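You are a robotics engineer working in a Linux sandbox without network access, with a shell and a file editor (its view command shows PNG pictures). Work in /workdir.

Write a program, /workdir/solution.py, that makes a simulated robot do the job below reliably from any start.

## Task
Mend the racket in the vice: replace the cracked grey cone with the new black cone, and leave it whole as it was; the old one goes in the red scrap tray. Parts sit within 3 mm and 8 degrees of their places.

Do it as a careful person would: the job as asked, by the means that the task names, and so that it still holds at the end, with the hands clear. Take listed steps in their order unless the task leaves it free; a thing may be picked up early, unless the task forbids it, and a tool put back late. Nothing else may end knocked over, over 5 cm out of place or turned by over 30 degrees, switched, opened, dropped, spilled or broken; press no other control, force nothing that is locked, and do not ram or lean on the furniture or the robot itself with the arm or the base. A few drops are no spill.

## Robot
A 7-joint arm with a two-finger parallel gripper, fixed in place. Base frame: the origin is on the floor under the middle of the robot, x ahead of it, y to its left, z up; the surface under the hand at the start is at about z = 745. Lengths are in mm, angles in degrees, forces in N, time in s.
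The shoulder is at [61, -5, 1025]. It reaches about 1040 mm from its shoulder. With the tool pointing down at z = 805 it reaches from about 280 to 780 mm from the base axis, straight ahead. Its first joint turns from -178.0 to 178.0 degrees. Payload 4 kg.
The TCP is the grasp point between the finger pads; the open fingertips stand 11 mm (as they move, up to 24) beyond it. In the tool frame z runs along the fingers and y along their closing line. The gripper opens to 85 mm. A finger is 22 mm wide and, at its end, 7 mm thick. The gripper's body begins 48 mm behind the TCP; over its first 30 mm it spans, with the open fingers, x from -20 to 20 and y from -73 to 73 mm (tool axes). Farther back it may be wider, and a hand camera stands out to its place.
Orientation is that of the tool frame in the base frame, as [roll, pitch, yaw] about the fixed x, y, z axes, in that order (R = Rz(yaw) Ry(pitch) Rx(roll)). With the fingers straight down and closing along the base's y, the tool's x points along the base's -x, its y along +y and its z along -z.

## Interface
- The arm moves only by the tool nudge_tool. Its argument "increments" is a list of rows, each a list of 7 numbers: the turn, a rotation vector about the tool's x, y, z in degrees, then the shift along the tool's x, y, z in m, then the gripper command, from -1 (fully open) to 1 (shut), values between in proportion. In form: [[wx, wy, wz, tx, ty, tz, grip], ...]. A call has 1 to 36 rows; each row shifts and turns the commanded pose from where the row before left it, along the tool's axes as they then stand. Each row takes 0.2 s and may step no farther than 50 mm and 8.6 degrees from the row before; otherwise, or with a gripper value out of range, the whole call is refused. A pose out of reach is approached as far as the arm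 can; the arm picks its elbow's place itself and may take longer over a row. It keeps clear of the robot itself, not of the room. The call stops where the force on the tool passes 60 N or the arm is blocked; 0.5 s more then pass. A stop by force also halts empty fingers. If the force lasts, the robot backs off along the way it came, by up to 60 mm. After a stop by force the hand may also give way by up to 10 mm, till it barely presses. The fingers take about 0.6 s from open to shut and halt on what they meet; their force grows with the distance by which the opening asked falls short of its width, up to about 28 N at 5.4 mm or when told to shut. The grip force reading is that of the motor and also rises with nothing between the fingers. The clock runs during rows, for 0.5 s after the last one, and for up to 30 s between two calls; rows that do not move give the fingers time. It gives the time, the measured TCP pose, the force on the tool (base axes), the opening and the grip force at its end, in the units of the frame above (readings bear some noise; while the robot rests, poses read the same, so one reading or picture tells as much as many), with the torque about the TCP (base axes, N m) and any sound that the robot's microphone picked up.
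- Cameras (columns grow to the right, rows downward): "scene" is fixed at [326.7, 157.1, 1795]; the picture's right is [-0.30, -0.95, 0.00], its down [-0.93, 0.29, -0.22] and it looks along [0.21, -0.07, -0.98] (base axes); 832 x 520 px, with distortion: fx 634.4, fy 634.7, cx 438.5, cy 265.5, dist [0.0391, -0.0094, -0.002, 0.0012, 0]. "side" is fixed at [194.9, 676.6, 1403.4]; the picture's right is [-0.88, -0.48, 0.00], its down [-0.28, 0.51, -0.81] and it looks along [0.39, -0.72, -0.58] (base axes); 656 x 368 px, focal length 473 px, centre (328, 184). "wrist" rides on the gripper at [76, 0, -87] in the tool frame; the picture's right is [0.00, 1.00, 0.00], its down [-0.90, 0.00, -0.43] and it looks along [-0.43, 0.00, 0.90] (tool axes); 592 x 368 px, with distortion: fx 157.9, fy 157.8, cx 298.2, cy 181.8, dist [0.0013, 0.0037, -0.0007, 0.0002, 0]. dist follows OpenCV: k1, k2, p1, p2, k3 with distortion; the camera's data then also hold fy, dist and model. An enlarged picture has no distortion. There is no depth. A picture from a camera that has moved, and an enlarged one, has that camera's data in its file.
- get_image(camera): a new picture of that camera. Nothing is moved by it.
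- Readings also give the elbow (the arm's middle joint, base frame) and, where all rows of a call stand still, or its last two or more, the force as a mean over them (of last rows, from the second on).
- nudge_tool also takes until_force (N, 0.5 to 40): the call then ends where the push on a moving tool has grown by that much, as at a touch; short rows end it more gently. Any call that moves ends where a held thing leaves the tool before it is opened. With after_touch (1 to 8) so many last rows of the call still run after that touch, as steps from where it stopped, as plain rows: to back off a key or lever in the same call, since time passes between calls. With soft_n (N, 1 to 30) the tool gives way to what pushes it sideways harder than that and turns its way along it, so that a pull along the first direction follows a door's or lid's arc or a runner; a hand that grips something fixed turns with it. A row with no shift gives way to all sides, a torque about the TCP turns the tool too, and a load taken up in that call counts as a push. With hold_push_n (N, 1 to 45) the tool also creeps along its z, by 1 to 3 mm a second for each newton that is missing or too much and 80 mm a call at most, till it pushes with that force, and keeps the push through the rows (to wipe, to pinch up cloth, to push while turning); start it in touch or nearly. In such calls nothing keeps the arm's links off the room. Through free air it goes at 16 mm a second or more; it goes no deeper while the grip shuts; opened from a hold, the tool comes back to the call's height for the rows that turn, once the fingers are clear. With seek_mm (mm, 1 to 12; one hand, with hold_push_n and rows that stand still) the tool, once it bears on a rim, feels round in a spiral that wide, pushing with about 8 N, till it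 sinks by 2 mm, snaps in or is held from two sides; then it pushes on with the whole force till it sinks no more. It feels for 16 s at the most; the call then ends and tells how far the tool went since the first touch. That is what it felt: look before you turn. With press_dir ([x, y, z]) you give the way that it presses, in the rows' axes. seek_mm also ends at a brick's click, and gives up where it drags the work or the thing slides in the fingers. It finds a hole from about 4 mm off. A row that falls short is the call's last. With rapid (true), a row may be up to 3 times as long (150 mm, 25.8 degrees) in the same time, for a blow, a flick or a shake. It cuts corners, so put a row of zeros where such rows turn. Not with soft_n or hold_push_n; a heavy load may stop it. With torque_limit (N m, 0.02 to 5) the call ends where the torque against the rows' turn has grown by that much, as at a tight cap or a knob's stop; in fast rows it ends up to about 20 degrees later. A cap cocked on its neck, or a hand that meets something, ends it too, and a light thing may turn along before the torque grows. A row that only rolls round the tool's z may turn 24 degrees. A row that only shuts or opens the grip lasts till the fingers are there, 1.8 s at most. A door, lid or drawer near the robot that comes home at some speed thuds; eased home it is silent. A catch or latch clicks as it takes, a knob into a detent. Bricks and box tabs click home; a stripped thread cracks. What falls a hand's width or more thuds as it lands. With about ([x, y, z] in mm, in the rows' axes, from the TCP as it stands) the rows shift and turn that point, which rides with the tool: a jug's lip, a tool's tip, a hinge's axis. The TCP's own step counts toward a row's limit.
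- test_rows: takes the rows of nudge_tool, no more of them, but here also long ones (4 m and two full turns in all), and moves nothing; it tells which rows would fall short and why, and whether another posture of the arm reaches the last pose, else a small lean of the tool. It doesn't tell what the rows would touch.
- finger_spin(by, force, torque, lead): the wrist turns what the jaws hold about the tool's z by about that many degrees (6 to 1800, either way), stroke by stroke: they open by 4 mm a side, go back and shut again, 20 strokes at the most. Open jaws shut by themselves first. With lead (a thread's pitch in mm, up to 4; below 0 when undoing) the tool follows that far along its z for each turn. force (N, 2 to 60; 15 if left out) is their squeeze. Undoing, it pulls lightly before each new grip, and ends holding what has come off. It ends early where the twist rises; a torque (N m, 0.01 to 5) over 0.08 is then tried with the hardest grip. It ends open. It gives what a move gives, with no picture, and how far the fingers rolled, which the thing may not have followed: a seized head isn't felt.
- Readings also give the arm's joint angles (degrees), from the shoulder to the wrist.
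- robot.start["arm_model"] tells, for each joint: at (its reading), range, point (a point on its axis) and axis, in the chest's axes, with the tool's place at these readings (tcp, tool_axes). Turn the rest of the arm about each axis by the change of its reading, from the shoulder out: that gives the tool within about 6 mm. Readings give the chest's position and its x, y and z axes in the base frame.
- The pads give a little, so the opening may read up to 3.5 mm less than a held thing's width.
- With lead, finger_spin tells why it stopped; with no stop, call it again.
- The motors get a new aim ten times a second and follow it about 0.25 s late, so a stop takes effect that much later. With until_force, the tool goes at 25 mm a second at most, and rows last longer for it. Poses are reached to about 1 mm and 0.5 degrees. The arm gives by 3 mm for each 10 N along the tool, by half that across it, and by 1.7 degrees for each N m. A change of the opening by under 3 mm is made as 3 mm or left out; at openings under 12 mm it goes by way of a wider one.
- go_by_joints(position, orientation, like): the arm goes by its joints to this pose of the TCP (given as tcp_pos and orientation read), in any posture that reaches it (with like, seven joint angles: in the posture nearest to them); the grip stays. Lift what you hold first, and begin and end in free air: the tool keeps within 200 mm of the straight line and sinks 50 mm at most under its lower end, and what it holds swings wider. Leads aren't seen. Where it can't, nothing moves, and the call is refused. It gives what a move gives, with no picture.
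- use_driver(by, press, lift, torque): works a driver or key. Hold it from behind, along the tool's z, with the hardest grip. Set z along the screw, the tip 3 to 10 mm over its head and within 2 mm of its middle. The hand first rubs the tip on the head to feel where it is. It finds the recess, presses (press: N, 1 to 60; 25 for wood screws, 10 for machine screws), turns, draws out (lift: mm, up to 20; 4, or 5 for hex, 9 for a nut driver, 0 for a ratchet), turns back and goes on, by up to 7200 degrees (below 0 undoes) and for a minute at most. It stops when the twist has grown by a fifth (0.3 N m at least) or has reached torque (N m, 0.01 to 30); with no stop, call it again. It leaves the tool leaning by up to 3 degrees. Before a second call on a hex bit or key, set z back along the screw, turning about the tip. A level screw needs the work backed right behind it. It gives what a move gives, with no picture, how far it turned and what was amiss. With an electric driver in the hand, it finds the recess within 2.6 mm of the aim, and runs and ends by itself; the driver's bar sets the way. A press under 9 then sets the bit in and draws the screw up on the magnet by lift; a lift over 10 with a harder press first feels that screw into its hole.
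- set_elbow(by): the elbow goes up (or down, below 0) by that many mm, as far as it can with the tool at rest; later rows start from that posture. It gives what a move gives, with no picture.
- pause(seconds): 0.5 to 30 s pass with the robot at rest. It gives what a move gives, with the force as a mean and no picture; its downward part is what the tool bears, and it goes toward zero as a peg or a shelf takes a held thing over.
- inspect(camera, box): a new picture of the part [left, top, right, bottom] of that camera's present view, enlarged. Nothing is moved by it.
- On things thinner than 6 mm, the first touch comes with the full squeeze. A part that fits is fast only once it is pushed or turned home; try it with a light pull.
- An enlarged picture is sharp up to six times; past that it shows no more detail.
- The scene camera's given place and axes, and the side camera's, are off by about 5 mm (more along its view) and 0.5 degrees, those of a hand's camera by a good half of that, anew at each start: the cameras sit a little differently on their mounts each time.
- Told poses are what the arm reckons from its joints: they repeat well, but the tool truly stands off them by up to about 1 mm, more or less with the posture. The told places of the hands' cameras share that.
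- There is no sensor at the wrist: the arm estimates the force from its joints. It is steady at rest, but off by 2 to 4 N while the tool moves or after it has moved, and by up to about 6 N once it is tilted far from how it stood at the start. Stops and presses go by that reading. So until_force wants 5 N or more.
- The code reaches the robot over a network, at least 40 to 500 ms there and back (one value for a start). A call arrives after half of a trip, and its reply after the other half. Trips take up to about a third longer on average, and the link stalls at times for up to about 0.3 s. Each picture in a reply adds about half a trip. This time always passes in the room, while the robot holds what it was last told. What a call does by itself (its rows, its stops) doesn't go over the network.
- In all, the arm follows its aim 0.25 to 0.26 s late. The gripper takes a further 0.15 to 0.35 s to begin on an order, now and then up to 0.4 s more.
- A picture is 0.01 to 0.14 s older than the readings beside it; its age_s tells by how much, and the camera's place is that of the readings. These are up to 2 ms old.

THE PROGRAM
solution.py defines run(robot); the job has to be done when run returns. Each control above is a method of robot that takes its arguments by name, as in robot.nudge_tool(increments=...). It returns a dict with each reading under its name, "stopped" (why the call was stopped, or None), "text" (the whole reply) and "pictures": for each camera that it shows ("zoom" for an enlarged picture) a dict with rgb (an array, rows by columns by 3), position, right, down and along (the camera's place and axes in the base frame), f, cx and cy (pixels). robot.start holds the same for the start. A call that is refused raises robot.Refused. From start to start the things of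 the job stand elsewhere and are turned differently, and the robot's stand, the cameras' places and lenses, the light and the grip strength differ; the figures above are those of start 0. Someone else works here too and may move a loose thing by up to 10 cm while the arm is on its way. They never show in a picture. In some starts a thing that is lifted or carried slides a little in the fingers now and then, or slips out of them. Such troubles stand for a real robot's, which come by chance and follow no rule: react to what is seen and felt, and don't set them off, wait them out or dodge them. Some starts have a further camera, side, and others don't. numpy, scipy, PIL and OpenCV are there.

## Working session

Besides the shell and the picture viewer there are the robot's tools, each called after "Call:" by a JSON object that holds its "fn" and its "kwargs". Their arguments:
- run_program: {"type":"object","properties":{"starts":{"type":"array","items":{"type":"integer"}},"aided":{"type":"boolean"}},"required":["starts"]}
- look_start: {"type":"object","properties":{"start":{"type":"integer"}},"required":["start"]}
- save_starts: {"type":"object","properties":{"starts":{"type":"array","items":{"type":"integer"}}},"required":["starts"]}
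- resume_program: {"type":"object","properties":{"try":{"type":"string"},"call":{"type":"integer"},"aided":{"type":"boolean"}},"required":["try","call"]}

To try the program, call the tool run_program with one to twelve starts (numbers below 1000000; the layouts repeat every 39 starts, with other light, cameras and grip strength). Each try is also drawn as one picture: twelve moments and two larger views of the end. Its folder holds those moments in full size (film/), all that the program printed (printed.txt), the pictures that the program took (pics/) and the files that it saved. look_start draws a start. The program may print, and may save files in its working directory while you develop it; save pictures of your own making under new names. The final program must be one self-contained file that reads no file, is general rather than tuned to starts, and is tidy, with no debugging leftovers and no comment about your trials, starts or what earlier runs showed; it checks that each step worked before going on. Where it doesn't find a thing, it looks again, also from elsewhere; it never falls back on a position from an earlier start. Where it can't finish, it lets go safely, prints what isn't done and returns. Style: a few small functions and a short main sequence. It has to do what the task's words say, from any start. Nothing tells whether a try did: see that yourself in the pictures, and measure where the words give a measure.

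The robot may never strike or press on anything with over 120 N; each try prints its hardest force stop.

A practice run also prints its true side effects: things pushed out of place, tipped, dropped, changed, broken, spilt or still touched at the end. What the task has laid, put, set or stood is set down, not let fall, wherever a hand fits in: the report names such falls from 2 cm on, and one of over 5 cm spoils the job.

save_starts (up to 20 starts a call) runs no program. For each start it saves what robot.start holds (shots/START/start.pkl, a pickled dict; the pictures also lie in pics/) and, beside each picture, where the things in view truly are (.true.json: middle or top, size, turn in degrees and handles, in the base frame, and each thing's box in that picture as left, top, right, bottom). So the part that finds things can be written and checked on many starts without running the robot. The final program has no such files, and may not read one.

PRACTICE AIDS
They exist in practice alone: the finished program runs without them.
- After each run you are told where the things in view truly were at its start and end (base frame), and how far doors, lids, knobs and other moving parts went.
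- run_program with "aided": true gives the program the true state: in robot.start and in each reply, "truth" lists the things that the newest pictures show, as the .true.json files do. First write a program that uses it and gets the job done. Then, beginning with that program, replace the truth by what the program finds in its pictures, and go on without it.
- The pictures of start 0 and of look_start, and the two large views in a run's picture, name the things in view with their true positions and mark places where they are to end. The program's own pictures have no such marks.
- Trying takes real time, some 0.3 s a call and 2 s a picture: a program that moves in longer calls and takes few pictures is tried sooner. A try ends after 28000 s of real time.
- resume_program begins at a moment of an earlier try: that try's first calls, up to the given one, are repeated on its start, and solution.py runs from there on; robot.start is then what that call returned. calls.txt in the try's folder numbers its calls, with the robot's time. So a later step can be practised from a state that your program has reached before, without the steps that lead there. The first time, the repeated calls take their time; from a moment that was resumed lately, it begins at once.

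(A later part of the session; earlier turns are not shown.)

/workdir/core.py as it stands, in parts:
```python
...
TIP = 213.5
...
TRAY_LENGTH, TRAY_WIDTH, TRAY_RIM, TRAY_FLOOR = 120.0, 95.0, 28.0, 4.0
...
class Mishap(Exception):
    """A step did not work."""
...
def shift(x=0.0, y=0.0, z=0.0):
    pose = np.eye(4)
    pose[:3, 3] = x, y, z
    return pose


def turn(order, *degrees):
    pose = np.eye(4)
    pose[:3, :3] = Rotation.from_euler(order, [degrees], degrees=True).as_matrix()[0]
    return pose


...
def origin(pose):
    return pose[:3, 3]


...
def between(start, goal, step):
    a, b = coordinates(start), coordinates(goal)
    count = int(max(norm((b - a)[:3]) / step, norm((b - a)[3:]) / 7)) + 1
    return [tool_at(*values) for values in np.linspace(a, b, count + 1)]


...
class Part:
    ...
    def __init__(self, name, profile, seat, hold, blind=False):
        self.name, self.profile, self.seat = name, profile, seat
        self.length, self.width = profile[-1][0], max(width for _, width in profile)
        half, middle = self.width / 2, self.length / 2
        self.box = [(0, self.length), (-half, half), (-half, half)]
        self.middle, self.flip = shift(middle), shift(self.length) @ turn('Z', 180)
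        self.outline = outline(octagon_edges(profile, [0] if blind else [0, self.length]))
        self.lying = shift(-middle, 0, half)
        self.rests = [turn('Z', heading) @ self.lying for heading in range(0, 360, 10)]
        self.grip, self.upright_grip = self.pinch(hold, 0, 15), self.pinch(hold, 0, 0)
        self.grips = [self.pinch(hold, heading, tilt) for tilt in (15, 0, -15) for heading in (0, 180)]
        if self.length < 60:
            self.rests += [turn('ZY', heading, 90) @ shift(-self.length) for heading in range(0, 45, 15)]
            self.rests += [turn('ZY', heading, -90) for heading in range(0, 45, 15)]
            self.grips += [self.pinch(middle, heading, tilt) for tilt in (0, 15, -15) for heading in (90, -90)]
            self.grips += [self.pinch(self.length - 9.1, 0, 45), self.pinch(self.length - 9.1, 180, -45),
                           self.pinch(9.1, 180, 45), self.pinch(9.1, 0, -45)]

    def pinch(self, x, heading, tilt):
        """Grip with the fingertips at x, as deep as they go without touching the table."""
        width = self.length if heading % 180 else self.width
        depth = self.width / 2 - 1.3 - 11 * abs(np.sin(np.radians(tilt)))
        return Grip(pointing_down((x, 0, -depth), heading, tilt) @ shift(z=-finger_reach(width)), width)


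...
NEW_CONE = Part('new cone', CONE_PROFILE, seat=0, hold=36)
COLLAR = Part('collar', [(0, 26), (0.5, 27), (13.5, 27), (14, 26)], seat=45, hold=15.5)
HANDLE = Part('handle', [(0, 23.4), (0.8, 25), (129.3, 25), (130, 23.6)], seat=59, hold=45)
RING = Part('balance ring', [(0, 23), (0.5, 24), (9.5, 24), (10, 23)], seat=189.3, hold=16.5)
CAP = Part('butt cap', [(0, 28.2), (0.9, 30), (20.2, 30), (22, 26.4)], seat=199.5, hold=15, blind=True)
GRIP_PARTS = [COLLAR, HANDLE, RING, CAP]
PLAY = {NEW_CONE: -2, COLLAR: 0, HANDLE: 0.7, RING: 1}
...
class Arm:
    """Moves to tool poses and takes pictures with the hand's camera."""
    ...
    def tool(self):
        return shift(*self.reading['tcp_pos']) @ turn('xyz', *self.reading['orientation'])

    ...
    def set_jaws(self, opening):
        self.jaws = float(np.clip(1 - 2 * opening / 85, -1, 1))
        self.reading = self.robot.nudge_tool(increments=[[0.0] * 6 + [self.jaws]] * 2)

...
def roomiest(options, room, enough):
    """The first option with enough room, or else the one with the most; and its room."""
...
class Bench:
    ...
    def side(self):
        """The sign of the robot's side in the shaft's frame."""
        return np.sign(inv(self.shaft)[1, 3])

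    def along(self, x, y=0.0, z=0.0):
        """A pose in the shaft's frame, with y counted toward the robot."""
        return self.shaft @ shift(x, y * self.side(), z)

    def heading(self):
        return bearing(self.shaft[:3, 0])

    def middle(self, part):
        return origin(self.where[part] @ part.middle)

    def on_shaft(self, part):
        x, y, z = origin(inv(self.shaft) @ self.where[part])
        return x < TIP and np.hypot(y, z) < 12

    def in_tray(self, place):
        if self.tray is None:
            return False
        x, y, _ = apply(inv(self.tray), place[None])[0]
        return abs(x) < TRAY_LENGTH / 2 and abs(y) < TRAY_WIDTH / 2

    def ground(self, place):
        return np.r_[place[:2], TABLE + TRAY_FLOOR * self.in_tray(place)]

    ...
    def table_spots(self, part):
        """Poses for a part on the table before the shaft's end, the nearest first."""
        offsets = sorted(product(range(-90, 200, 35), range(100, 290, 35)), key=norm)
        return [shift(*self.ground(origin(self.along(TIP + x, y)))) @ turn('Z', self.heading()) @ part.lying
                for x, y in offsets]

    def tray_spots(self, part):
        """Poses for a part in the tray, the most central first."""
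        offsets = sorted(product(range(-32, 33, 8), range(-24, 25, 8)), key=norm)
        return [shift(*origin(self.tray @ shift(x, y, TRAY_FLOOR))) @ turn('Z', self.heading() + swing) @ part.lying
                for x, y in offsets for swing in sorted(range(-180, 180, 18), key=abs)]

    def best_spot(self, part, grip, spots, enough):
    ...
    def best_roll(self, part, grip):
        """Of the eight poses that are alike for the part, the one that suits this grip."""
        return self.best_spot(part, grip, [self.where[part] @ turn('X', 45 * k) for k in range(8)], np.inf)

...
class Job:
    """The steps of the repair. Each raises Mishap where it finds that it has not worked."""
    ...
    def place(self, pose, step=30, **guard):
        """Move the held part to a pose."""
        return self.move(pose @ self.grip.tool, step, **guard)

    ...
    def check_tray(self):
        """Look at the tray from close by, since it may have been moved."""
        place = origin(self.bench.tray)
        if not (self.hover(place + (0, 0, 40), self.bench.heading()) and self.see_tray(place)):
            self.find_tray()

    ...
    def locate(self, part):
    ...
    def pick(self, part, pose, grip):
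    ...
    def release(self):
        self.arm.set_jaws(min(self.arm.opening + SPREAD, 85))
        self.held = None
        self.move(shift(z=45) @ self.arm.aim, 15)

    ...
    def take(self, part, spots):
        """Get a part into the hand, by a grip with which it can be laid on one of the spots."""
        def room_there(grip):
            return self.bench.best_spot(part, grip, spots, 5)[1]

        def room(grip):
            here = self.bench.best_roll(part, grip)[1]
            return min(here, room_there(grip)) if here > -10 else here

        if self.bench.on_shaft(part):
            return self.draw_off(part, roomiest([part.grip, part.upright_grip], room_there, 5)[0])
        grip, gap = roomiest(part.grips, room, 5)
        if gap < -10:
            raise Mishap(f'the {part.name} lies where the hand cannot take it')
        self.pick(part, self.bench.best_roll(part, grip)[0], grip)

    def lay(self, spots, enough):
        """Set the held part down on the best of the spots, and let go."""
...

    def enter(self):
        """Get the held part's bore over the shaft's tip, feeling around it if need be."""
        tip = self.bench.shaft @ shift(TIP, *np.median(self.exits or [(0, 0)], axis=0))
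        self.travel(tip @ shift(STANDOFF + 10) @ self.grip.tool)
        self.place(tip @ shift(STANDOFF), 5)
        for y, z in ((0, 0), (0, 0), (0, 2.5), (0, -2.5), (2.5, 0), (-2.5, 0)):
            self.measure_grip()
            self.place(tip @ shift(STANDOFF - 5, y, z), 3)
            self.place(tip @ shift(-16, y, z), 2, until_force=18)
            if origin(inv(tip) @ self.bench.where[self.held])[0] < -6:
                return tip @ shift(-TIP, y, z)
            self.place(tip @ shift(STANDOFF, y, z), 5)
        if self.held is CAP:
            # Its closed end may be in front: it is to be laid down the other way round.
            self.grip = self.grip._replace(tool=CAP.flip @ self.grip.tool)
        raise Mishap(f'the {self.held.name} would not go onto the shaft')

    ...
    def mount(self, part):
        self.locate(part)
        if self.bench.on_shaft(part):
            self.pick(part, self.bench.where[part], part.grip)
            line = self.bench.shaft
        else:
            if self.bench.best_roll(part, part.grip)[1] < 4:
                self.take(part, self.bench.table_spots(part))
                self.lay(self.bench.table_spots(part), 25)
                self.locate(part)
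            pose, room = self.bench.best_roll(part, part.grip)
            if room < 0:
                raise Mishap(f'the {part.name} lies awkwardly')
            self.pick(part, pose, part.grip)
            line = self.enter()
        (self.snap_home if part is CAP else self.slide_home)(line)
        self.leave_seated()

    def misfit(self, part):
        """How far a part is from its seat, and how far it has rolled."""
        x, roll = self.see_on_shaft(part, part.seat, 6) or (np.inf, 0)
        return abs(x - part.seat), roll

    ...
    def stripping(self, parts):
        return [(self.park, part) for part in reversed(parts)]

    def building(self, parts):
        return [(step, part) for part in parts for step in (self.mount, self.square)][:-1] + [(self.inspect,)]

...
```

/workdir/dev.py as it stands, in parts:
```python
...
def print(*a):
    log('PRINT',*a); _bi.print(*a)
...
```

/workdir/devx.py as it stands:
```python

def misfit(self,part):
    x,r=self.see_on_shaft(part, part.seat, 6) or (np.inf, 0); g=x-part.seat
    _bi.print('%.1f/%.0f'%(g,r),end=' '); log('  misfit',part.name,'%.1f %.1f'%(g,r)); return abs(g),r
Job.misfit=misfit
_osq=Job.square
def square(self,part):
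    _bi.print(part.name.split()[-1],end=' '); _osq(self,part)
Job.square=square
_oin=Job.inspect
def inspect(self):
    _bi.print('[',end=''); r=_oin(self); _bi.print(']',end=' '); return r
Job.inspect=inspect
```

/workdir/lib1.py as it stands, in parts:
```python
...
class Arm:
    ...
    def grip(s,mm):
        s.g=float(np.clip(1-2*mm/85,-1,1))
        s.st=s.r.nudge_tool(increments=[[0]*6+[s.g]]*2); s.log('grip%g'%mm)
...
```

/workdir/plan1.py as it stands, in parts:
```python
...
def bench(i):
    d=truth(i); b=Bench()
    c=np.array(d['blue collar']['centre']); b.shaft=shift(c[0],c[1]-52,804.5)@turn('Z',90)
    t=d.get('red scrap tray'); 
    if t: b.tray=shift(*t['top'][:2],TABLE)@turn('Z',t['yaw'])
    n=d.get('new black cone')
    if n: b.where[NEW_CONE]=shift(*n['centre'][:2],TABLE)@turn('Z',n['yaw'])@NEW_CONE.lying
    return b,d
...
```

```bash
cd /workdir; cp core.py core_v4.py; diff core_v3.py core.py; ls runs | tail -20
```

```text
27c27
< TRIES, REBUILDS = 5, 2
---
> TRIES = 5
233a234
> PLAY = {NEW_CONE: -2, COLLAR: 0, HANDLE: 0.7, RING: 1}
483a485,488
>     def side(self):
>         """The sign of the robot's side in the shaft's frame."""
>         return np.sign(inv(self.shaft)[1, 3])
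> 
486c491
<         return self.shaft @ shift(x, y * np.sign(inv(self.shaft)[1, 3]), z)
---
>         return self.shaft @ shift(x, y * self.side(), z)
578c583
<         self.rebuilds, self.unfinished = 0, None
---
>         self.rebuilt, self.amiss = False, []
703c708,709
<         focus = origin(self.bench.along(x + min(part.length / 2, 35)))
---
>         rear = part.outline[:, part.outline[0, :, 0] >= part.length - 45]
>         focus = origin(self.bench.along(x + rear[0, :, 0].mean()))
706c712
<         pose, score = fit([view], part.outline, self.bench.along(x), [slide, 2, 1.5, 23, 0, 0], blurs=(3, 2, 1))
---
>         pose, score = fit([view], rear, self.bench.along(x), [slide, 2, 1.5, 23, 0, 0], blurs=(3, 2, 1))
716c722
<                 self.bench.where[part] = self.bench.along(seen[0])
---
>                 self.bench.where[part] = self.bench.along(seen[0]) @ turn('X', np.clip(seen[1], -12, 12))
847c853,856
<         """Slide the held part to its seat, bearing down on the shaft so that it does not roll when let go."""
---
>         """Slide the held part along a line to its seat, and rest it on one side of its bore.
> 
>         It is turned a little against the way that it rolls from there once it is let go.
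>         """
849d857
<         line = shift(*origin(self.bench.along(0, 1.1, -5.5) - self.bench.shaft)) @ line
851,855c859,870
<         for beyond in (8, 12, 16):
<             self.place(line @ shift(part.seat - beyond), 2, until_force=30)
<             if origin(inv(line) @ self.bench.where[part])[0] < part.seat + 2.5:
<                 return
<         raise Mishap(f'the {part.name} would not go home')
---
>         seat = line @ shift(part.seat + PLAY[part])
>         self.place(seat, 2, until_force=25)
>         for y, z in ((-2, -1), (0, -4)):
>             self.place(shift(*origin(self.bench.along(0, y, z) - self.bench.shaft)) @ seat @ turn('X', -4 * self.bench.side()), 2)
>         if origin(inv(line) @ self.bench.where[part])[0] > part.seat + 5:
>             raise Mishap(f'the {part.name} would not go home')
> 
>     def leave_seated(self):
>         part = self.held
>         self.release()
>         self.bench.where[part] = self.bench.along(part.seat)
>         self.seated.add(part)
903,905c918
<         self.release()
<         self.bench.where[part] = self.bench.along(part.seat)
<         self.seated.add(part)
---
>         self.leave_seated()
907,909c920,933
<     def in_place(self, part):
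<         seen = self.see_on_shaft(part, part.seat, 0 if part is HANDLE else 6)
<         return seen and abs(seen[0] - part.seat) < 3 and abs(seen[1]) < 7.5
---
>     def misfit(self, part):
>         """How far a part is from its seat, and how far it has rolled."""
>         x, roll = self.see_on_shaft(part, part.seat, 6) or (np.inf, 0)
>         return abs(x - part.seat), roll
> 
>     def square(self, part):
>         """Seat a part anew till its flats stay level."""
>         for _ in range(TRIES):
>             self.arm.robot.pause(seconds=8)
>             gap, roll = self.misfit(part)
>             if gap < 5 and abs(roll) < 4.5:
>                 return
>             self.seated.discard(part)
>             self.mount(part)
912,919c936,943
<         """Check the parts once they have stopped rocking; the steps that put right what is amiss."""
<         self.arm.robot.pause(seconds=30)
<         amiss = list(dropwhile(self.in_place, [NEW_CONE] + GRIP_PARTS))
<         if amiss and self.rebuilds == REBUILDS:
<             self.unfinished = f'the {amiss[0].name} is not in line with its place'
<         elif amiss:
<             self.rebuilds += 1
<             return self.stripping(amiss) + self.building(amiss)
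---
>         """Check the whole grip; the steps that put right what is amiss."""
>         self.arm.robot.pause(seconds=20)
>         misfits = {part: self.misfit(part) for part in [NEW_CONE] + GRIP_PARTS}
>         self.amiss = [part for part, (gap, roll) in misfits.items() if gap > 3 or abs(roll) > 8]
>         loose = list(dropwhile(lambda part: misfits[part][0] <= 3, misfits))
>         if loose and not self.rebuilt:
>             self.rebuilt = True
>             return self.stripping(loose) + self.building(loose)
925c949
<         return [(self.mount, part) for part in parts] + [(self.inspect,)]
---
>         return [(step, part) for part in parts for step in (self.mount, self.square)][:-1] + [(self.inspect,)]
946c970,971
<         print(f'Not done: {job.unfinished}.' if job.unfinished else 'The racket is mended.')
---
>         crooked = ', '.join(part.name for part in job.amiss)
>         print(f'Not done: setting straight the {crooked}.' if crooked else 'The racket is mended.')
035_start25
035_start28
035_start34
035_start37
035_start89
036_start25
036_start28
036_start89
037_start22
037_start25
037_start28
037_start34
037_start37
037_start89
038_start22
038_start25
038_start28
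038_start34
038_start37
038_start89
```

```bash
cd /workdir; python3 - <<'EOF'
s=open('core.py').read()
def rep(a,b,n=1):
    global s
    assert s.count(a)==n,(s.count(a),a)
    s=s.replace(a,b)
rep("PLAY = {NEW_CONE: -2, COLLAR: 0, HANDLE: 0.7, RING: 1}\n","")
rep('''        self.lying = shift(-middle, 0, half)
        self.rests = [turn('Z', heading) @ self.lying for heading in range(0, 360, 10)]
''','''        self.stances = [shift(-middle, 0, half)]
        self.rests = [turn('Z', heading) @ self.stances[0] for heading in range(0, 360, 10)]
''')
rep('''            self.rests += [turn('ZY', heading, 90) @ shift(-self.length) for heading in range(0, 45, 15)]
            self.rests += [turn('ZY', heading, -90) for heading in range(0, 45, 15)]
''','''            self.stances += [turn('Y', 90) @ shift(-self.length), turn('Y', -90)]
            self.rests += [turn('Z', heading) @ stance for stance in self.stances[1:] for heading in (0, 15, 30)]
''')
rep('''                           self.pinch(9.1, 180, 45), self.pinch(9.1, 0, -45)]
''','''                           self.pinch(9.1, 180, 45), self.pinch(9.1, 0, -45),
                           self.pinch(self.length - 1.5, 0, 90), self.pinch(1.5, 180, 90)]
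''')
rep('''        """Poses for a part on the table before the shaft's end, the nearest first."""
        offsets = sorted(product(range(-90, 200, 35), range(100, 290, 35)), key=norm)
        return [shift(*self.ground(origin(self.along(TIP + x, y)))) @ turn('Z', self.heading()) @ part.lying
                for x, y in offsets]
''','''        """Poses for a part on the table before the shaft's end, the nearest first."""
        offsets = sorted(product(range(-90, 200, 35), range(100, 290, 35)), key=norm)
        return [shift(*self.ground(origin(self.along(TIP + x, y)))) @ turn('Z', self.heading()) @ stance
                for stance in part.stances for x, y in offsets]
''')
rep('''        return [shift(*origin(self.tray @ shift(x, y, TRAY_FLOOR))) @ turn('Z', self.heading() + swing) @ part.lying
                for x, y in offsets for swing in sorted(range(-180, 180, 18), key=abs)]
''','''        return [shift(*origin(self.tray @ shift(x, y, TRAY_FLOOR))) @ turn('Z', self.heading() + swing) @ stance
                for stance in part.stances[:2] for x, y in offsets for swing in sorted(range(-180, 180, 18), key=abs)]
''')
rep('''        """Slide the held part along a line to its seat, and rest it on one side of its bore.

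        It is turned a little against the way that it rolls from there once it is let go.
        """
        part = self.held
        self.place(line @ shift(part.seat + 8), 6, until_force=25)
        seat = line @ shift(part.seat + PLAY[part])
        self.place(seat, 2, until_force=25)
        for y, z in ((-2, -1), (0, -4)):
            self.place(shift(*origin(self.bench.along(0, y, z) - self.bench.shaft)) @ seat @ turn('X', -4 * self.bench.side()), 2)
        if origin(inv(line) @ self.bench.where[part])[0] > part.seat + 5:
            raise Mishap(f'the {part.name} would not go home')

    def leave_seated(self):
        part = self.held
        self.release()
        self.bench.where[part] = self.bench.along(part.seat)
        self.seated.add(part)
''','''        """Push the held part along a line till it bears on its seat."""
        part = self.held
        self.place(line @ shift(part.seat + 8), 6, until_force=25)
        for beyond in (6, 10, 14):
            self.place(line @ shift(part.seat - beyond), 2, until_force=30)
            if origin(inv(line) @ self.bench.where[part])[0] < part.seat + 2.5:
                return self.settle(line @ shift(part.seat - 2))
        raise Mishap(f'the {part.name} would not go home')

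    def settle(self, seat):
        """Rest the held part on one side of its bore, turned a little against the way it rolls from there."""
        for y, z in ((-2, -1), (0, -4)):
            aside = origin(self.bench.along(0, y, z) - self.bench.shaft)
            self.place(shift(*aside) @ seat @ turn('X', -3 * self.bench.side()), 2)
''')
rep('''            if self.bench.best_roll(part, part.grip)[1] < 4:
                self.take(part, self.bench.table_spots(part))
                self.lay(self.bench.table_spots(part), 25)
                self.locate(part)
            pose, room = self.bench.best_roll(part, part.grip)
            if room < 0:
                raise Mishap(f'the {part.name} lies awkwardly')
            self.pick(part, pose, part.grip)
            line = self.enter()
        (self.snap_home if part is CAP else self.slide_home)(line)
        self.leave_seated()
''','''            self.pick(part, self.make_handy(part), part.grip)
            line = self.enter()
        (self.snap_home if part is CAP else self.slide_home)(line)
        self.release()
        self.bench.where[part] = self.bench.along(part.seat)
        self.seated.add(part)
''')
rep('''    def enter(self):
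''','''    def make_handy(self, part):
        """Lay a part over till it can be taken by the grip for the shaft; its pose for that grip."""
        for needed in (4, 4, 0):
            pose, room = self.bench.best_roll(part, part.grip)
            if room >= needed:
                return pose
            self.take(part, self.bench.table_spots(part))
            self.lay(self.bench.table_spots(part), 25)
            self.locate(part)
        raise Mishap(f'the {part.name} lies awkwardly')

    def enter(self):
''')
rep("abs(roll) < 4.5","abs(roll) < 4")
rep('''        misfits = {part: self.misfit(part) for part in [NEW_CONE] + GRIP_PARTS}
        self.amiss = [part for part, (gap, roll) in misfits.items() if gap > 3 or abs(roll) > 8]
        loose = list(dropwhile(lambda part: misfits[part][0] <= 3, misfits))
        if loose and not self.rebuilt:
            self.rebuilt = True
            return self.stripping(loose) + self.building(loose)
''','''        self.misfits = {part: self.misfit(part) for part in [NEW_CONE] + GRIP_PARTS}
        loose = list(dropwhile(lambda part: self.misfits[part][0] <= 3, self.misfits))
        if loose and not self.rebuilt:
            self.rebuilt = True
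            self.seated -= set(loose)
            return self.stripping(loose) + self.building(loose)

    def report(self):
        for part, (gap, roll) in self.misfits.items():
            if gap > 3:
                print(f'Not done: the {part.name} is not on its seat.')
            elif abs(roll) > 8:
                print(f'The {part.name} is on its seat, but has rolled by {abs(roll):.0f} degrees.')
        if all(gap <= 3 for gap, _ in self.misfits.values()):
            print('The racket is together with the new cone, and the old one is in the tray.')
''')
rep("self.rebuilt, self.amiss = False, []","self.rebuilt, self.misfits = False, {}")
rep('''        crooked = ', '.join(part.name for part in job.amiss)
        print(f'Not done: setting straight the {crooked}.' if crooked else 'The racket is mended.')
''','''        job.report()
''')
open('core.py','w').write(s)
EOF
grep -n "lying" core.py; cat core.py dev.py devx.py > solution.py; python3 -c "import solution"; cat plan1.py | head -40
```

```text
import json,glob,time,sys,core
from core import *
np.set_printoptions(precision=1,suppress=True,linewidth=200)
def truth(i):
    d={}
    for f in glob.glob(f'shots/{i}/pics/*.true.json'):
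        for t in json.load(open(f))['things']: d.setdefault(t['name'],t)
    return d
def bench(i):
    d=truth(i); b=Bench()
    c=np.array(d['blue collar']['centre']); b.shaft=shift(c[0],c[1]-52,804.5)@turn('Z',90)
    t=d.get('red scrap tray'); 
    if t: b.tray=shift(*t['top'][:2],TABLE)@turn('Z',t['yaw'])
    n=d.get('new black cone')
    if n: b.where[NEW_CONE]=shift(*n['centre'][:2],TABLE)@turn('Z',n['yaw'])@NEW_CONE.lying
    return b,d
if __name__=='__main__':
  for i in range(39):
    b,d=bench(i)
    if b.tray is None: print(i,'no tray'); continue
    out=[]
    for H in (50,80):
        def rth(part,pose,grip):
            if not reachable(shift(z=H)@pose@grip.tool): return -np.inf
            return Bench.room_to_hold(b,part,pose,grip)
        b.room_to_hold=rth
        m,r=b.best_spot(OLD_CONE,OLD_CONE.grip,b.tray_spots(OLD_CONE),12); out.append(round(r,1))
    alt=[round(b.best_spot(OLD_CONE,g,b.tray_spots(OLD_CONE),12)[1],1) for g in OLD_CONE.grips] if out[-1]<6 else ''
    print(i,origin(b.shaft)[:2],'tray rel',origin(inv(b.shaft)@b.tray)[:2],round(bearing(b.tray[:3,0])),out,np.array(alt))
```

```bash
cd /workdir; python3 - <<'EOF'
s=open('core.py').read()
def rep(a,b,n=1):
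    global s
    assert s.count(a)==n,(s.count(a),a)
    s=s.replace(a,b)
rep('''        grip, gap = roomiest(part.grips, room, 5)
''','''        if self.bench.in_tray(self.bench.middle(part)):
            self.check_tray()
        grip, gap = roomiest(part.grips, room, 5)
''')
open('core.py','w').write(s)
EOF
sed -i 's/NEW_CONE.lying/NEW_CONE.stances[0]/' plan1.py
cat > inj_drop.py <<'EOF'

# ---- injected drops
_rng=[None]; _left=[3]
_m2=Arm.move
def _mv_inj(self,goal,step=30,**g):
    j=_J[0]
    if _rng[0] is None: _rng[0]=np.random.default_rng(int(abs(self.robot.start['tcp_pos'][0]*1000+self.robot.start['tcp_pos'][1]*77))+SEED)
    r=_rng[0]
    if j and j.held and _left[0] and not j.bench.on_shaft(j.held) and self.opening>5 and r.random()<1/16:
        _left[0]-=1
        path=between(self.aim,goal,2); mid=path[r.integers(len(path))]
        _m2(self,mid,step,**g)
        h=origin(self.tool@inv(j.grip.tool)@j.held.middle)
        print('INJECT drop',j.held.name,h.round())
        self.set_jaws(min(85,self.opening+14)); self.set_jaws(0)
    return _m2(self,goal,step,**g)
Arm.move=_mv_inj
SEED=1
Job.square=lambda self,part: None
EOF
cat core.py dev.py inj_drop.py > solution.py; python3 -c "import solution"
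```

```text
(no output)
```

Call:
{"fn": "run_program", "kwargs": {"starts": [1,2,3,4,5,6]}}

```text
start 1: the program ran to its end; ended at 588 s after 302 calls; force stops 0; side effects: none; picture: runs/039_start1/film.png
truly, at the start (base frame, mm): new black cone middle [443.0, 80.0, 758.0], turned 50.0 degrees; blue collar middle [646.0, 162.0, 804.0], turned -90.0 degrees; orange racket handle middle [646.0, 235.0, 804.0], turned 90.0 degrees; balance ring middle [646.0, 305.0, 804.0], turned -90.0 degrees; white butt cap middle [646.0, 321.0, 805.0], turned -90.0 degrees; cracked grey cone middle [646.0, 133.0, 804.0], turned -90.0 degrees; red scrap tray top [604.0, 185.0, 749.0], turned -146.0 degrees
truly, at the end (base frame, mm): new black cone middle [646.0, 133.0, 804.0], turned 0.0 degrees; blue collar middle [646.0, 162.0, 804.0], turned 180.0 degrees; orange racket handle middle [646.0, 234.0, 804.0], turned -180.0 degrees; balance ring middle [646.0, 304.0, 804.0], turned 180.0 degrees; white butt cap middle [646.0, 321.0, 805.0], turned 0.0 degrees; cracked grey cone middle [592.0, 187.0, 761.0], turned -19.0 degrees; red scrap tray top [604.0, 185.0, 749.0], turned -146.0 degrees; red scrap tray middle [604.0, 185.0, 759.0], turned -146.0 degrees; handle leaflet middle [890.0, 294.0, 878.0], turned -83.0 degrees
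INJECT drop balance ring [588. 347. 803.]
mount: the balance ring slipped out of the fingers
INJECT drop balance ring [514. 288. 832.]
mount: the balance ring slipped out of the fingers
mount: the balance ring lies where the hand cannot take it
INJECT drop balance ring [512. 305. 766.]
mount: the balance ring slipped out of the fingers
The racket is together with the new cone, and the old one is in the tray.

start 2: the program ran to its end; ended at 426 s after 204 calls; force stops 0; side effects: none; picture: runs/039_start2/film.png
truly, at the start (base frame, mm): new black cone middle [529.0, 15.0, 758.0], turned 100.0 degrees; blue collar middle [646.0, 162.0, 804.0], turned -90.0 degrees; orange racket handle middle [646.0, 235.0, 804.0], turned 90.0 degrees; balance ring middle [646.0, 305.0, 804.0], turned -90.0 degrees; white butt cap middle [646.0, 321.0, 805.0], turned -90.0 degrees; cracked grey cone middle [646.0, 133.0, 804.0], turned -90.0 degrees; red scrap tray top [518.0, 142.0, 749.0], turned 153.0 degrees; red scrap tray middle [518.0, 142.0, 759.0], turned 153.0 degrees; handle leaflet middle [847.0, 112.0, 878.0], turned -91.0 degrees
truly, at the end (base frame, mm): new black cone middle [646.0, 133.0, 804.0], turned -180.0 degrees; blue collar middle [428.0, 433.0, 752.0], turned -20.0 degrees; orange racket handle middle [442.0, 305.0, 757.0], turned -151.0 degrees; balance ring middle [512.0, 340.0, 757.0], turned -7.0 degrees; white butt cap middle [547.0, 410.0, 760.0], turned -90.0 degrees; cracked grey cone middle [518.0, 141.0, 761.0], turned 72.0 degrees; red scrap tray top [518.0, 142.0, 749.0], turned 153.0 degrees; red scrap tray middle [518.0, 142.0, 759.0], turned 153.0 degrees
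INJECT drop collar [547. 479. 783.]
park: the collar slipped out of the fingers
mount: the collar lies awkwardly
INJECT drop collar [372. 480. 796.]
mount: the collar slipped out of the fingers
mount: the arm could not go where it should
mount: the arm could not go where it should
mount: the arm could not go where it should
Stopped: the arm could not go where it should. Not done: mount collar, <lambda> collar, mount handle, <lambda> handle, mount balance ring, <lambda> balance ring, mount butt cap, inspect

start 3: the program ran to its end; ended at 598 s after 325 calls; force stops 0; side effects: none; picture: runs/039_start3/film.png
truly, at the start (base frame, mm): new black cone middle [426.0, 44.0, 758.0], turned 107.0 degrees; blue collar middle [646.0, 112.0, 804.0], turned -90.0 degrees; orange racket handle middle [646.0, 184.0, 804.0], turned 90.0 degrees; balance ring middle [646.0, 254.0, 804.0], turned -90.0 degrees; white butt cap middle [646.0, 271.0, 805.0], turned -90.0 degrees; cracked grey cone middle [646.0, 83.0, 804.0], turned -90.0 degrees; red scrap tray top [624.0, 210.0, 749.0], turned -12.0 degrees
truly, at the end (base frame, mm): new black cone middle [646.0, 82.0, 804.0], turned -180.0 degrees; blue collar middle [646.0, 112.0, 805.0], turned -6.0 degrees; orange racket handle middle [646.0, 184.0, 804.0], turned 0.0 degrees; balance ring middle [646.0, 254.0, 804.0], turned -180.0 degrees; white butt cap middle [646.0, 271.0, 805.0], turned -180.0 degrees; cracked grey cone middle [610.0, 213.0, 761.0], turned 0.0 degrees; red scrap tray top [624.0, 210.0, 749.0], turned -12.0 degrees; red scrap tray middle [624.0, 210.0, 759.0], turned -12.0 degrees; handle leaflet middle [887.0, 54.0, 878.0], turned -85.0 degrees
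INJECT drop butt cap [628. 307. 805.]
park: the butt cap slipped out of the fingers
INJECT drop new cone [646. 318. 817.]
mount: the new cone slipped out of the fingers
INJECT drop new cone [371. 288. 819.]
mount: the new cone slipped out of the fingers
mount: the butt cap would not go onto the shaft
The new cone is on its seat, but has rolled by 15 degrees.
The balance ring is on its seat, but has rolled by 10 degrees.
The racket is together with the new cone, and the old one is in the tray.

start 4: the program ran to its end; ended at 390 s after 228 calls; force stops 0; side effects: none; picture: runs/039_start4/film.png
truly, at the start (base frame, mm): new black cone middle [358.0, 44.0, 758.0], turned 76.0 degrees; blue collar middle [596.0, 212.0, 804.0], turned -90.0 degrees; orange racket handle middle [596.0, 285.0, 804.0], turned 90.0 degrees; balance ring middle [596.0, 355.0, 804.0], turned -90.0 degrees; white butt cap middle [596.0, 371.0, 805.0], turned -90.0 degrees; cracked grey cone middle [596.0, 183.0, 804.0], turned -90.0 degrees; red scrap tray top [596.0, 442.0, 749.0], turned 154.0 degrees
truly, at the end (base frame, mm): new black cone middle [358.0, 44.0, 758.0], turned 76.0 degrees; blue collar middle [704.0, 317.0, 758.0], turned 13.0 degrees; orange racket handle middle [461.0, 528.0, 758.0], turned 90.0 degrees; balance ring middle [462.0, 347.0, 750.0], turned -92.0 degrees; white butt cap middle [461.0, 389.0, 760.0], turned -90.0 degrees; cracked grey cone middle [596.0, 183.0, 804.0], turned -90.0 degrees; red scrap tray top [596.0, 442.0, 749.0], turned 154.0 degrees; red scrap tray middle [596.0, 442.0, 759.0], turned 154.0 degrees
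INJECT drop balance ring [462. 318. 823.]
park: the balance ring slipped out of the fingers
INJECT drop collar [463. 282. 845.]
park: the collar slipped out of the fingers
park: the collar was not found
park: the collar was not found
park: the collar was not found
park: the collar was not found
Stopped: the collar was not found. Not done: park collar, scrap cracked cone, mount new cone, <lambda> new cone, mount collar, <lambda> collar, mount handle, <lambda> handle, mount balance ring, <lambda> balance ring, mount butt cap, inspect

start 5: the program ran to its end; ended at 488 s after 278 calls; force stops 0; side effects: none; picture: runs/039_start5/film.png
truly, at the start (base frame, mm): new black cone middle [505.0, -151.0, 758.0], turned 72.0 degrees; blue collar middle [596.0, 62.0, 804.0], turned -90.0 degrees; orange racket handle middle [596.0, 135.0, 804.0], turned 90.0 degrees; balance ring middle [596.0, 205.0, 804.0], turned -90.0 degrees; white butt cap middle [596.0, 221.0, 805.0], turned -90.0 degrees; cracked grey cone middle [596.0, 33.0, 804.0], turned -90.0 degrees; red scrap tray top [592.0, 263.0, 749.0], turned -156.0 degrees; red scrap tray middle [592.0, 263.0, 759.0], turned -156.0 degrees
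truly, at the end (base frame, mm): new black cone middle [596.0, 33.0, 804.0], turned 0.0 degrees; blue collar middle [596.0, 62.0, 804.0], turned 0.0 degrees; orange racket handle middle [596.0, 134.0, 804.0], turned 0.0 degrees; balance ring middle [596.0, 204.0, 804.0], turned 0.0 degrees; white butt cap middle [596.0, 221.0, 805.0], turned -1.0 degrees; cracked grey cone middle [599.0, 286.0, 763.0], turned -9.0 degrees; red scrap tray top [591.0, 264.0, 749.0], turned -156.0 degrees; red scrap tray middle [591.0, 264.0, 759.0], turned -156.0 degrees; handle leaflet middle [852.0, -10.0, 878.0], turned -91.0 degrees
INJECT drop collar [596. 243. 823.]
park: the collar slipped out of the fingers
mount: the hand met something on its way down
mount: the hand met something on its way down
mount: the hand met something on its way down
mount: the hand met something on its way down
The collar is on its seat, but has rolled by 11 degrees.
The handle is on its seat, but has rolled by 9 degrees.
The racket is together with the new cone, and the old one is in the tray.

start 6: the program ran to its end; ended at 456 s after 222 calls; force stops 0; side effects: none; picture: runs/039_start6/film.png
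truly, at the start (base frame, mm): new black cone middle [447.0, -128.0, 758.0], turned 113.0 degrees; blue collar middle [596.0, 62.0, 804.0], turned -90.0 degrees; orange racket handle middle [596.0, 135.0, 804.0], turned 90.0 degrees; balance ring middle [596.0, 205.0, 804.0], turned -90.0 degrees; white butt cap middle [596.0, 221.0, 805.0], turned -90.0 degrees; cracked grey cone middle [596.0, 33.0, 804.0], turned -90.0 degrees; red scrap tray top [628.0, 268.0, 749.0], turned -7.0 degrees; red scrap tray middle [628.0, 268.0, 759.0], turned -7.0 degrees
truly, at the end (base frame, mm): new black cone middle [596.0, 33.0, 804.0], turned 0.0 degrees; blue collar middle [596.0, 62.0, 804.0], turned -180.0 degrees; orange racket handle middle [603.0, 281.0, 785.0], turned -44.0 degrees; balance ring middle [461.0, 169.0, 757.0], turned -93.0 degrees; white butt cap middle [448.0, 230.0, 760.0], turned -100.0 degrees; cracked grey cone middle [619.0, 259.0, 761.0], turned 51.0 degrees; red scrap tray top [628.0, 268.0, 749.0], turned -7.0 degrees; red scrap tray middle [628.0, 268.0, 759.0], turned -7.0 degrees; handle leaflet middle [844.0, 160.0, 878.0], turned -92.0 degrees
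INJECT drop collar [505. 241. 818.]
park: the collar slipped out of the fingers
INJECT drop handle [597. 290. 804.]
mount: the handle slipped out of the fingers
mount: the fingers missed the handle
mount: the handle lies where the hand cannot take it
mount: the handle lies where the hand cannot take it
mount: the handle lies where the hand cannot take it
Stopped: the handle lies where the hand cannot take it. Not done: mount handle, <lambda> handle, mount balance ring, <lambda> balance ring, mount butt cap, inspect
```

```bash
cd /workdir; grep -n "==\|PRINT\|spot\|rest " runs/039_start2/log.txt | sed -n 12,90p | cut -c1-170; grep -n "mv " runs/039_start2/log.txt | tail -22 | cut -c1-300
```

```text
55:  spot lay<park<_persist            [511.7 334.7 757. ] h=89.9 p=0.0 room=37.5
62:  rest see_part<confirm<locate      [512.6 345.7 757. ] h=-89.8 p=0.0 score=0.44
63:== park handle cpu 4
72:  spot lay<park<_persist            [441.6 239.8 757.5] h=89.9 p=0.0 room=30.8
81:  rest see_part<confirm<locate      [442.8 369.9 757.5] h=-90.3 p=0.0 score=0.42
82:== park collar cpu 6
91:  spot lay<park<_persist            [546.8 472.7 758.5] h=89.9 p=0.0 room=35.0
96:PRINT INJECT drop collar [547. 479. 783.]
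100:PRINT park: the collar slipped out of the fingers
105:  rest see_part<confirm<locate      [547.7 496.6 745. ] h=-0.8 p=90.0 score=0.46
106:== scrap cracked cone cpu 6
107:  spot room_there<roomiest<take     [518.8 123.  761.5] h=89.9 p=0.0 room=7.3
119:  rest see_tray<check_tray<scrap    [518.  140.7 745. ] h=153.3 p=0.0 score=0.37
120:  spot lay<scrap<_persist           [511.  119.3 761.5] h=71.9 p=0.0 room=12.8
127:  rest see_tray<check_tray<scrap    [519.4 142.8 745. ] h=153.4 p=0.0 score=0.43
130:  rest see_part<confirm<locate      [511.7 120.4 761.5] h=71.9 p=0.0 score=0.29
131:== mount new cone cpu 8
134:  rest see_part<confirm<locate      [533.9  -6.5 757.5] h=99.8 p=0.0 score=0.31
135:  spot best_roll<make_handy<mount   [533.9  -6.5 757.5] h=99.8 p=0.0 room=4.2
155:== <lambda> new cone cpu 9
156:== mount collar cpu 9
159:  rest see_part<confirm<locate      [545.6 496.7 759. ] h=-0.8 p=-90.0 score=0.43
160:  spot best_roll<room<roomiest      [545.6 496.7 745. ] h=150.3 p=90.0 room=19.7
161:  spot room_there<room<roomiest     [371.7 332.9 758.5] h=89.9 p=0.0 room=7.1
162:  spot best_roll<take<make_handy    [545.6 496.7 745. ] h=150.3 p=90.0 room=19.7
167:  spot lay<make_handy<mount         [371.8 479.9 745. ] h=89.9 p=90.0 room=27.5
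175:  rest see_part<confirm<locate      [373.  481.3 745. ] h=0.7 p=90.0 score=0.44
176:  spot best_roll<room<roomiest      [373.  481.3 745. ] h=0.7 p=90.0 room=81.8
177:  spot room_there<room<roomiest     [371.7 332.9 758.5] h=89.9 p=0.0 room=7.1
178:  spot best_roll<take<make_handy    [373.  481.3 745. ] h=0.7 p=90.0 room=81.8
183:  spot lay<make_handy<mount         [371.8 479.9 745. ] h=89.9 p=90.0 room=27.5
191:  rest see_part<confirm<locate      [372.1 480.4 759. ] h=-0.5 p=-90.0 score=0.45
192:  spot best_roll<room<roomiest      [372.1 480.4 745. ] h=150.6 p=90.0 room=81.2
193:  spot room_there<room<roomiest     [371.7 332.9 758.5] h=89.9 p=0.0 room=7.1
194:  spot best_roll<take<make_handy    [372.1 480.4 745. ] h=150.6 p=90.0 room=81.2
199:  spot lay<make_handy<mount         [371.8 479.9 745. ] h=89.9 p=90.0 room=27.5
207:  rest see_part<confirm<locate      [372.3 481.1 745. ] h=-0.1 p=90.0 score=0.46
208:PRINT mount: the collar lies awkwardly
213:  rest see_part<confirm<locate      [370.4 481.7 745. ] h=-0.4 p=90.0 score=0.46
214:  spot best_roll<room<roomiest      [370.4 481.7 745. ] h=-0.4 p=90.0 room=82.4
215:  spot room_there<room<roomiest     [371.7 332.9 758.5] h=89.9 p=0.0 room=7.1
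216:  spot best_roll<take<make_handy    [370.4 481.7 745. ] h=-0.4 p=90.0 room=82.4
221:  spot lay<make_handy<mount         [371.8 479.9 745. ] h=89.9 p=90.0 room=27.5
229:  rest see_part<confirm<locate      [372.9 483.  745. ] h=-0.2 p=90.0 score=0.46
230:  spot best_roll<room<roomiest      [372.9 483.  745. ] h=-0.2 p=90.0 room=83.7
231:  spot room_there<room<roomiest     [371.7 332.9 758.5] h=89.9 p=0.0 room=7.1
232:  spot best_roll<take<make_handy    [372.9 483.  745. ] h=-0.2 p=90.0 room=83.7
237:  spot lay<make_handy<mount         [371.8 479.9 745. ] h=89.9 p=90.0 room=27.5
241:PRINT INJECT drop collar [372. 480. 796.]
245:PRINT mount: the collar slipped out of the fingers
250:  rest see_part<confirm<locate      [374.2 495.9 758.5] h=-173.9 p=0.0 score=-0.00
253:  rest see_part<confirm<locate      [359.4 481.7 758.5] h=-20.4 p=0.0 score=0.02
256:PRINT mount: the arm could not go where it should
261:  rest see_part<confirm<locate      [350.3 488.8 758.5] h=1.1 p=0.0 score=0.01
264:  rest see_part<confirm<locate      [352.2 457.8 758.5] h=18.9 p=0.0 score=0.02
267:PRINT mount: the arm could not go where it should
272:  rest see_part<confirm<locate      [345.5 499.2 758.5] h=0.8 p=0.0 score=0.01
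275:  rest see_part<confirm<locate      [349.1 478.6 758.5] h=22.8 p=0.0 score=0.02
278:PRINT mount: the arm could not go where it should
281:PRINT Stopped: the arm could not go where it should. Not done: mount collar, <lambda> collar, mount handle, <lambda> handle, mount balance ring, <lambda> balance ring
234:  mv _mv_inj<travel<descend       t=350 c=[364.9 490.6 814.2 -45.4 -45.1   0. ] e=[ 0.5 -1.  -1.5] F=[3.7, -2.2, 3.5] op=42.9 j6,7=[85.5, -125.7]  
235:  mv _mv_inj<descend<pick         t=353 c=[364.1 492.2 770.4 -45.4 -45.    0.1] e=[-0.3  0.6 -0.3] F=[2.2, -2.2, 3.4] op=42.9 j6,7=[82.9, -127.6]  
238:  mv _mv_inj<travel<descend       t=356 c=[364.6 491.3 814.6 -45.3 -45.   -0.1] e=[ 0.2 -0.3 -1.1] F=[3.8, -1.5, 3.2] op=26.7 j6,7=[85.6, -125.4]  
239:  mv _mv_inj<travel<descend       t=362 c=[371.6 468.5 815.2  90.2 -44.7  -0. ] e=[-0.2  0.8 -0.5] F=[0.8, 0.8, -2.2] op=26.7 j6,7=[-93.6, -53.5]  
240:  mv _mv_inj<descend<lay          t=363 c=[372.  468.2 815.   89.9 -44.7  -0. ] e=[ 0.2  0.4 -0.6] F=[1.6, 1.3, -1.6] op=26.7 j6,7=[-93.5, -53.6]  
244:  mv _mv_inj<descend<lay          t=369 c=[372.1 466.7 769.1  89.9 -45.2   0.1] e=[ 0.3 -1.  -0.6] F=[1.9, -0.9, -1.7] op=0.0 j6,7=[-93.5, -49.8]  
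247:  mv _mv_inj<release<let_go       t=372 c=[371.6 467.5 814.1  89.9 -45.1   0.1] e=[-0.3 -0.1 -0.5] F=[1.2, 0.3, -2.6] op=15.8 j6,7=[-93.9, -52.9]  
248:  mv _mv_inj<travel<hover         t=375 c=[375.4 470.2 846.1 109.4  15.2  -0. ] e=[0.1 0.4 0. ] F=[3.2, -1.6, 0.1] op=15.8 j6,7=[-99.3, -93.5]  
251:  mv _mv_inj<travel<hover         t=379 c=[381.1 481.5 846.2 199.5  14.9   0.1] e=[-0.1 -0.6  0.1] F=[2.5, -1.4, 0.0] op=15.8 j6,7=[-70.7, 7.8]  
254:  mv _mv_inj<travel<hover         t=386 c=[363.  475.4 845.8  23.   15.2   0.1] e=[ 0.  -0.3 -0.3] F=[2.5, 0.8, -0.9] op=15.8 j6,7=[-116.7, -175.3]  ['out of reach, approached as far as the arm can: row 26 (row 26: joint 6, 7 at its end (1 is at the shoulder); short by 0.0 mm and 4.0 degrees)']
255:  mv _mv_inj<travel<hover         t=386 c=[361.6 475.3 846.8  23.   15.1  -0. ] e=[-1.4 -0.4  0.7] F=[2.8, 0.1, -0.2] op=15.8 j6,7=[-117.5, -175.2]  ['out of reach, approached as far as the arm can: row 1 (row 1: joint 6, 7 at its end (1 is at the shoulder); short by 1.0 mm and 4.0 degrees)']
258:  mv _mv_inj<release<let_go       t=389 c=[361.5 473.6 869.2  23.1  15.1   0.1] e=[ -1.6  -2.1 -22. ] F=[3.2, -0.6, 0.5] op=32.0 j6,7=[-117.7, -175.6]  ['out of reach, approached as far as the arm can: row 3 (row 3: joint 6, 7 at its end (1 is at the shoulder); short by 12.0 mm and 0.0 degrees)'
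259:  mv _mv_inj<travel<hover         t=393 c=[373.5 468.7 844.1 108.6  15.   -0.1] e=[-1.8 -1.1 -2. ] F=[3.8, -2.3, 1.2] op=32.0 j6,7=[-92.1, -97.7]  
262:  mv _mv_inj<travel<hover         t=398 c=[379.2 481.  844.7 199.   15.   -0. ] e=[-2.  -1.1 -1.4] F=[1.8, -1.0, 1.9] op=32.0 j6,7=[-55.8, -0.6]  
265:  mv _mv_inj<travel<hover         t=404 c=[361.9 474.3 844.8  22.1  14.7   0.1] e=[-1.1 -1.4 -1.3] F=[3.2, 0.4, 0.0] op=32.0 j6,7=[-117.3, -175.3]  ['out of reach, approached as far as the arm can: row 26 (row 26: joint 6, 7 at its end (1 is at the shoulder); short by 1.0 mm and 3.0 degrees)']
266:  mv _mv_inj<travel<hover         t=405 c=[362.  474.2 844.7  21.7  14.8   0.2] e=[-1.  -1.5 -1.4] F=[3.1, 0.5, 0.3] op=32.0 j6,7=[-117.3, -175.7]  ['out of reach, approached as far as the arm can: row 1 (row 1: joint 6, 7 at its end (1 is at the shoulder); short by 0.0 mm and 4.0 degrees)']
269:  mv _mv_inj<release<let_go       t=408 c=[360.9 471.5 878.8  22.3  14.6   0.6] e=[ -2.1  -3.9 -11.9] F=[3.8, -0.3, -1.2] op=47.9 j6,7=[-117.7, -175.4]  ['out of reach, approached as far as the arm can: row 4 (row 4: joint 6, 7 at its end (1 is at the shoulder); short by 12.0 mm and 0.0 degrees)
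270:  mv _mv_inj<travel<hover         t=412 c=[374.8 469.9 846.3 109.4  14.8  -0.2] e=[-0.5  0.1  0.2] F=[3.4, -1.3, 2.4] op=47.9 j6,7=[-91.0, -97.5]  
273:  mv _mv_inj<travel<hover         t=416 c=[380.7 481.7 845.6 199.3  15.    0.1] e=[-0.5 -0.4 -0.5] F=[2.0, -0.4, -0.9] op=47.9 j6,7=[-54.9, -1.5]  
276:  mv _mv_inj<travel<hover         t=422 c=[363.4 474.1 845.9  22.3  14.8  -0.2] e=[ 0.4 -1.6 -0.2] F=[1.7, -1.5, 0.4] op=47.9 j6,7=[-117.5, -175.4]  ['out of reach, approached as far as the arm can: row 26 (row 26: joint 6, 7 at its end (1 is at the shoulder); short by 1.0 mm and 3.0 degrees)']
277:  mv _mv_inj<travel<hover         t=423 c=[362.1 474.5 845.6  22.4  14.9  -0.1] e=[-0.9 -1.2 -0.5] F=[2.1, -1.9, -0.9] op=47.9 j6,7=[-117.5, -175.3]  ['out of reach, approached as far as the arm can: row 1 (row 1: joint 6, 7 at its end (1 is at the shoulder); short by 0.0 mm and 4.0 degrees)']
280:  mv _mv_inj<release<let_go       t=426 c=[362.1 472.9 868.   22.5  14.7   0.4] e=[ -1.1  -2.5 -23. ] F=[1.8, -1.3, -0.6] op=64.0 j6,7=[-117.5, -175.4]  ['out of reach, approached as far as the arm can: row 3 (row 3: joint 6, 7 at its end (1 is at the shoulder); short by 12.0 mm and 0.0 degrees)
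```

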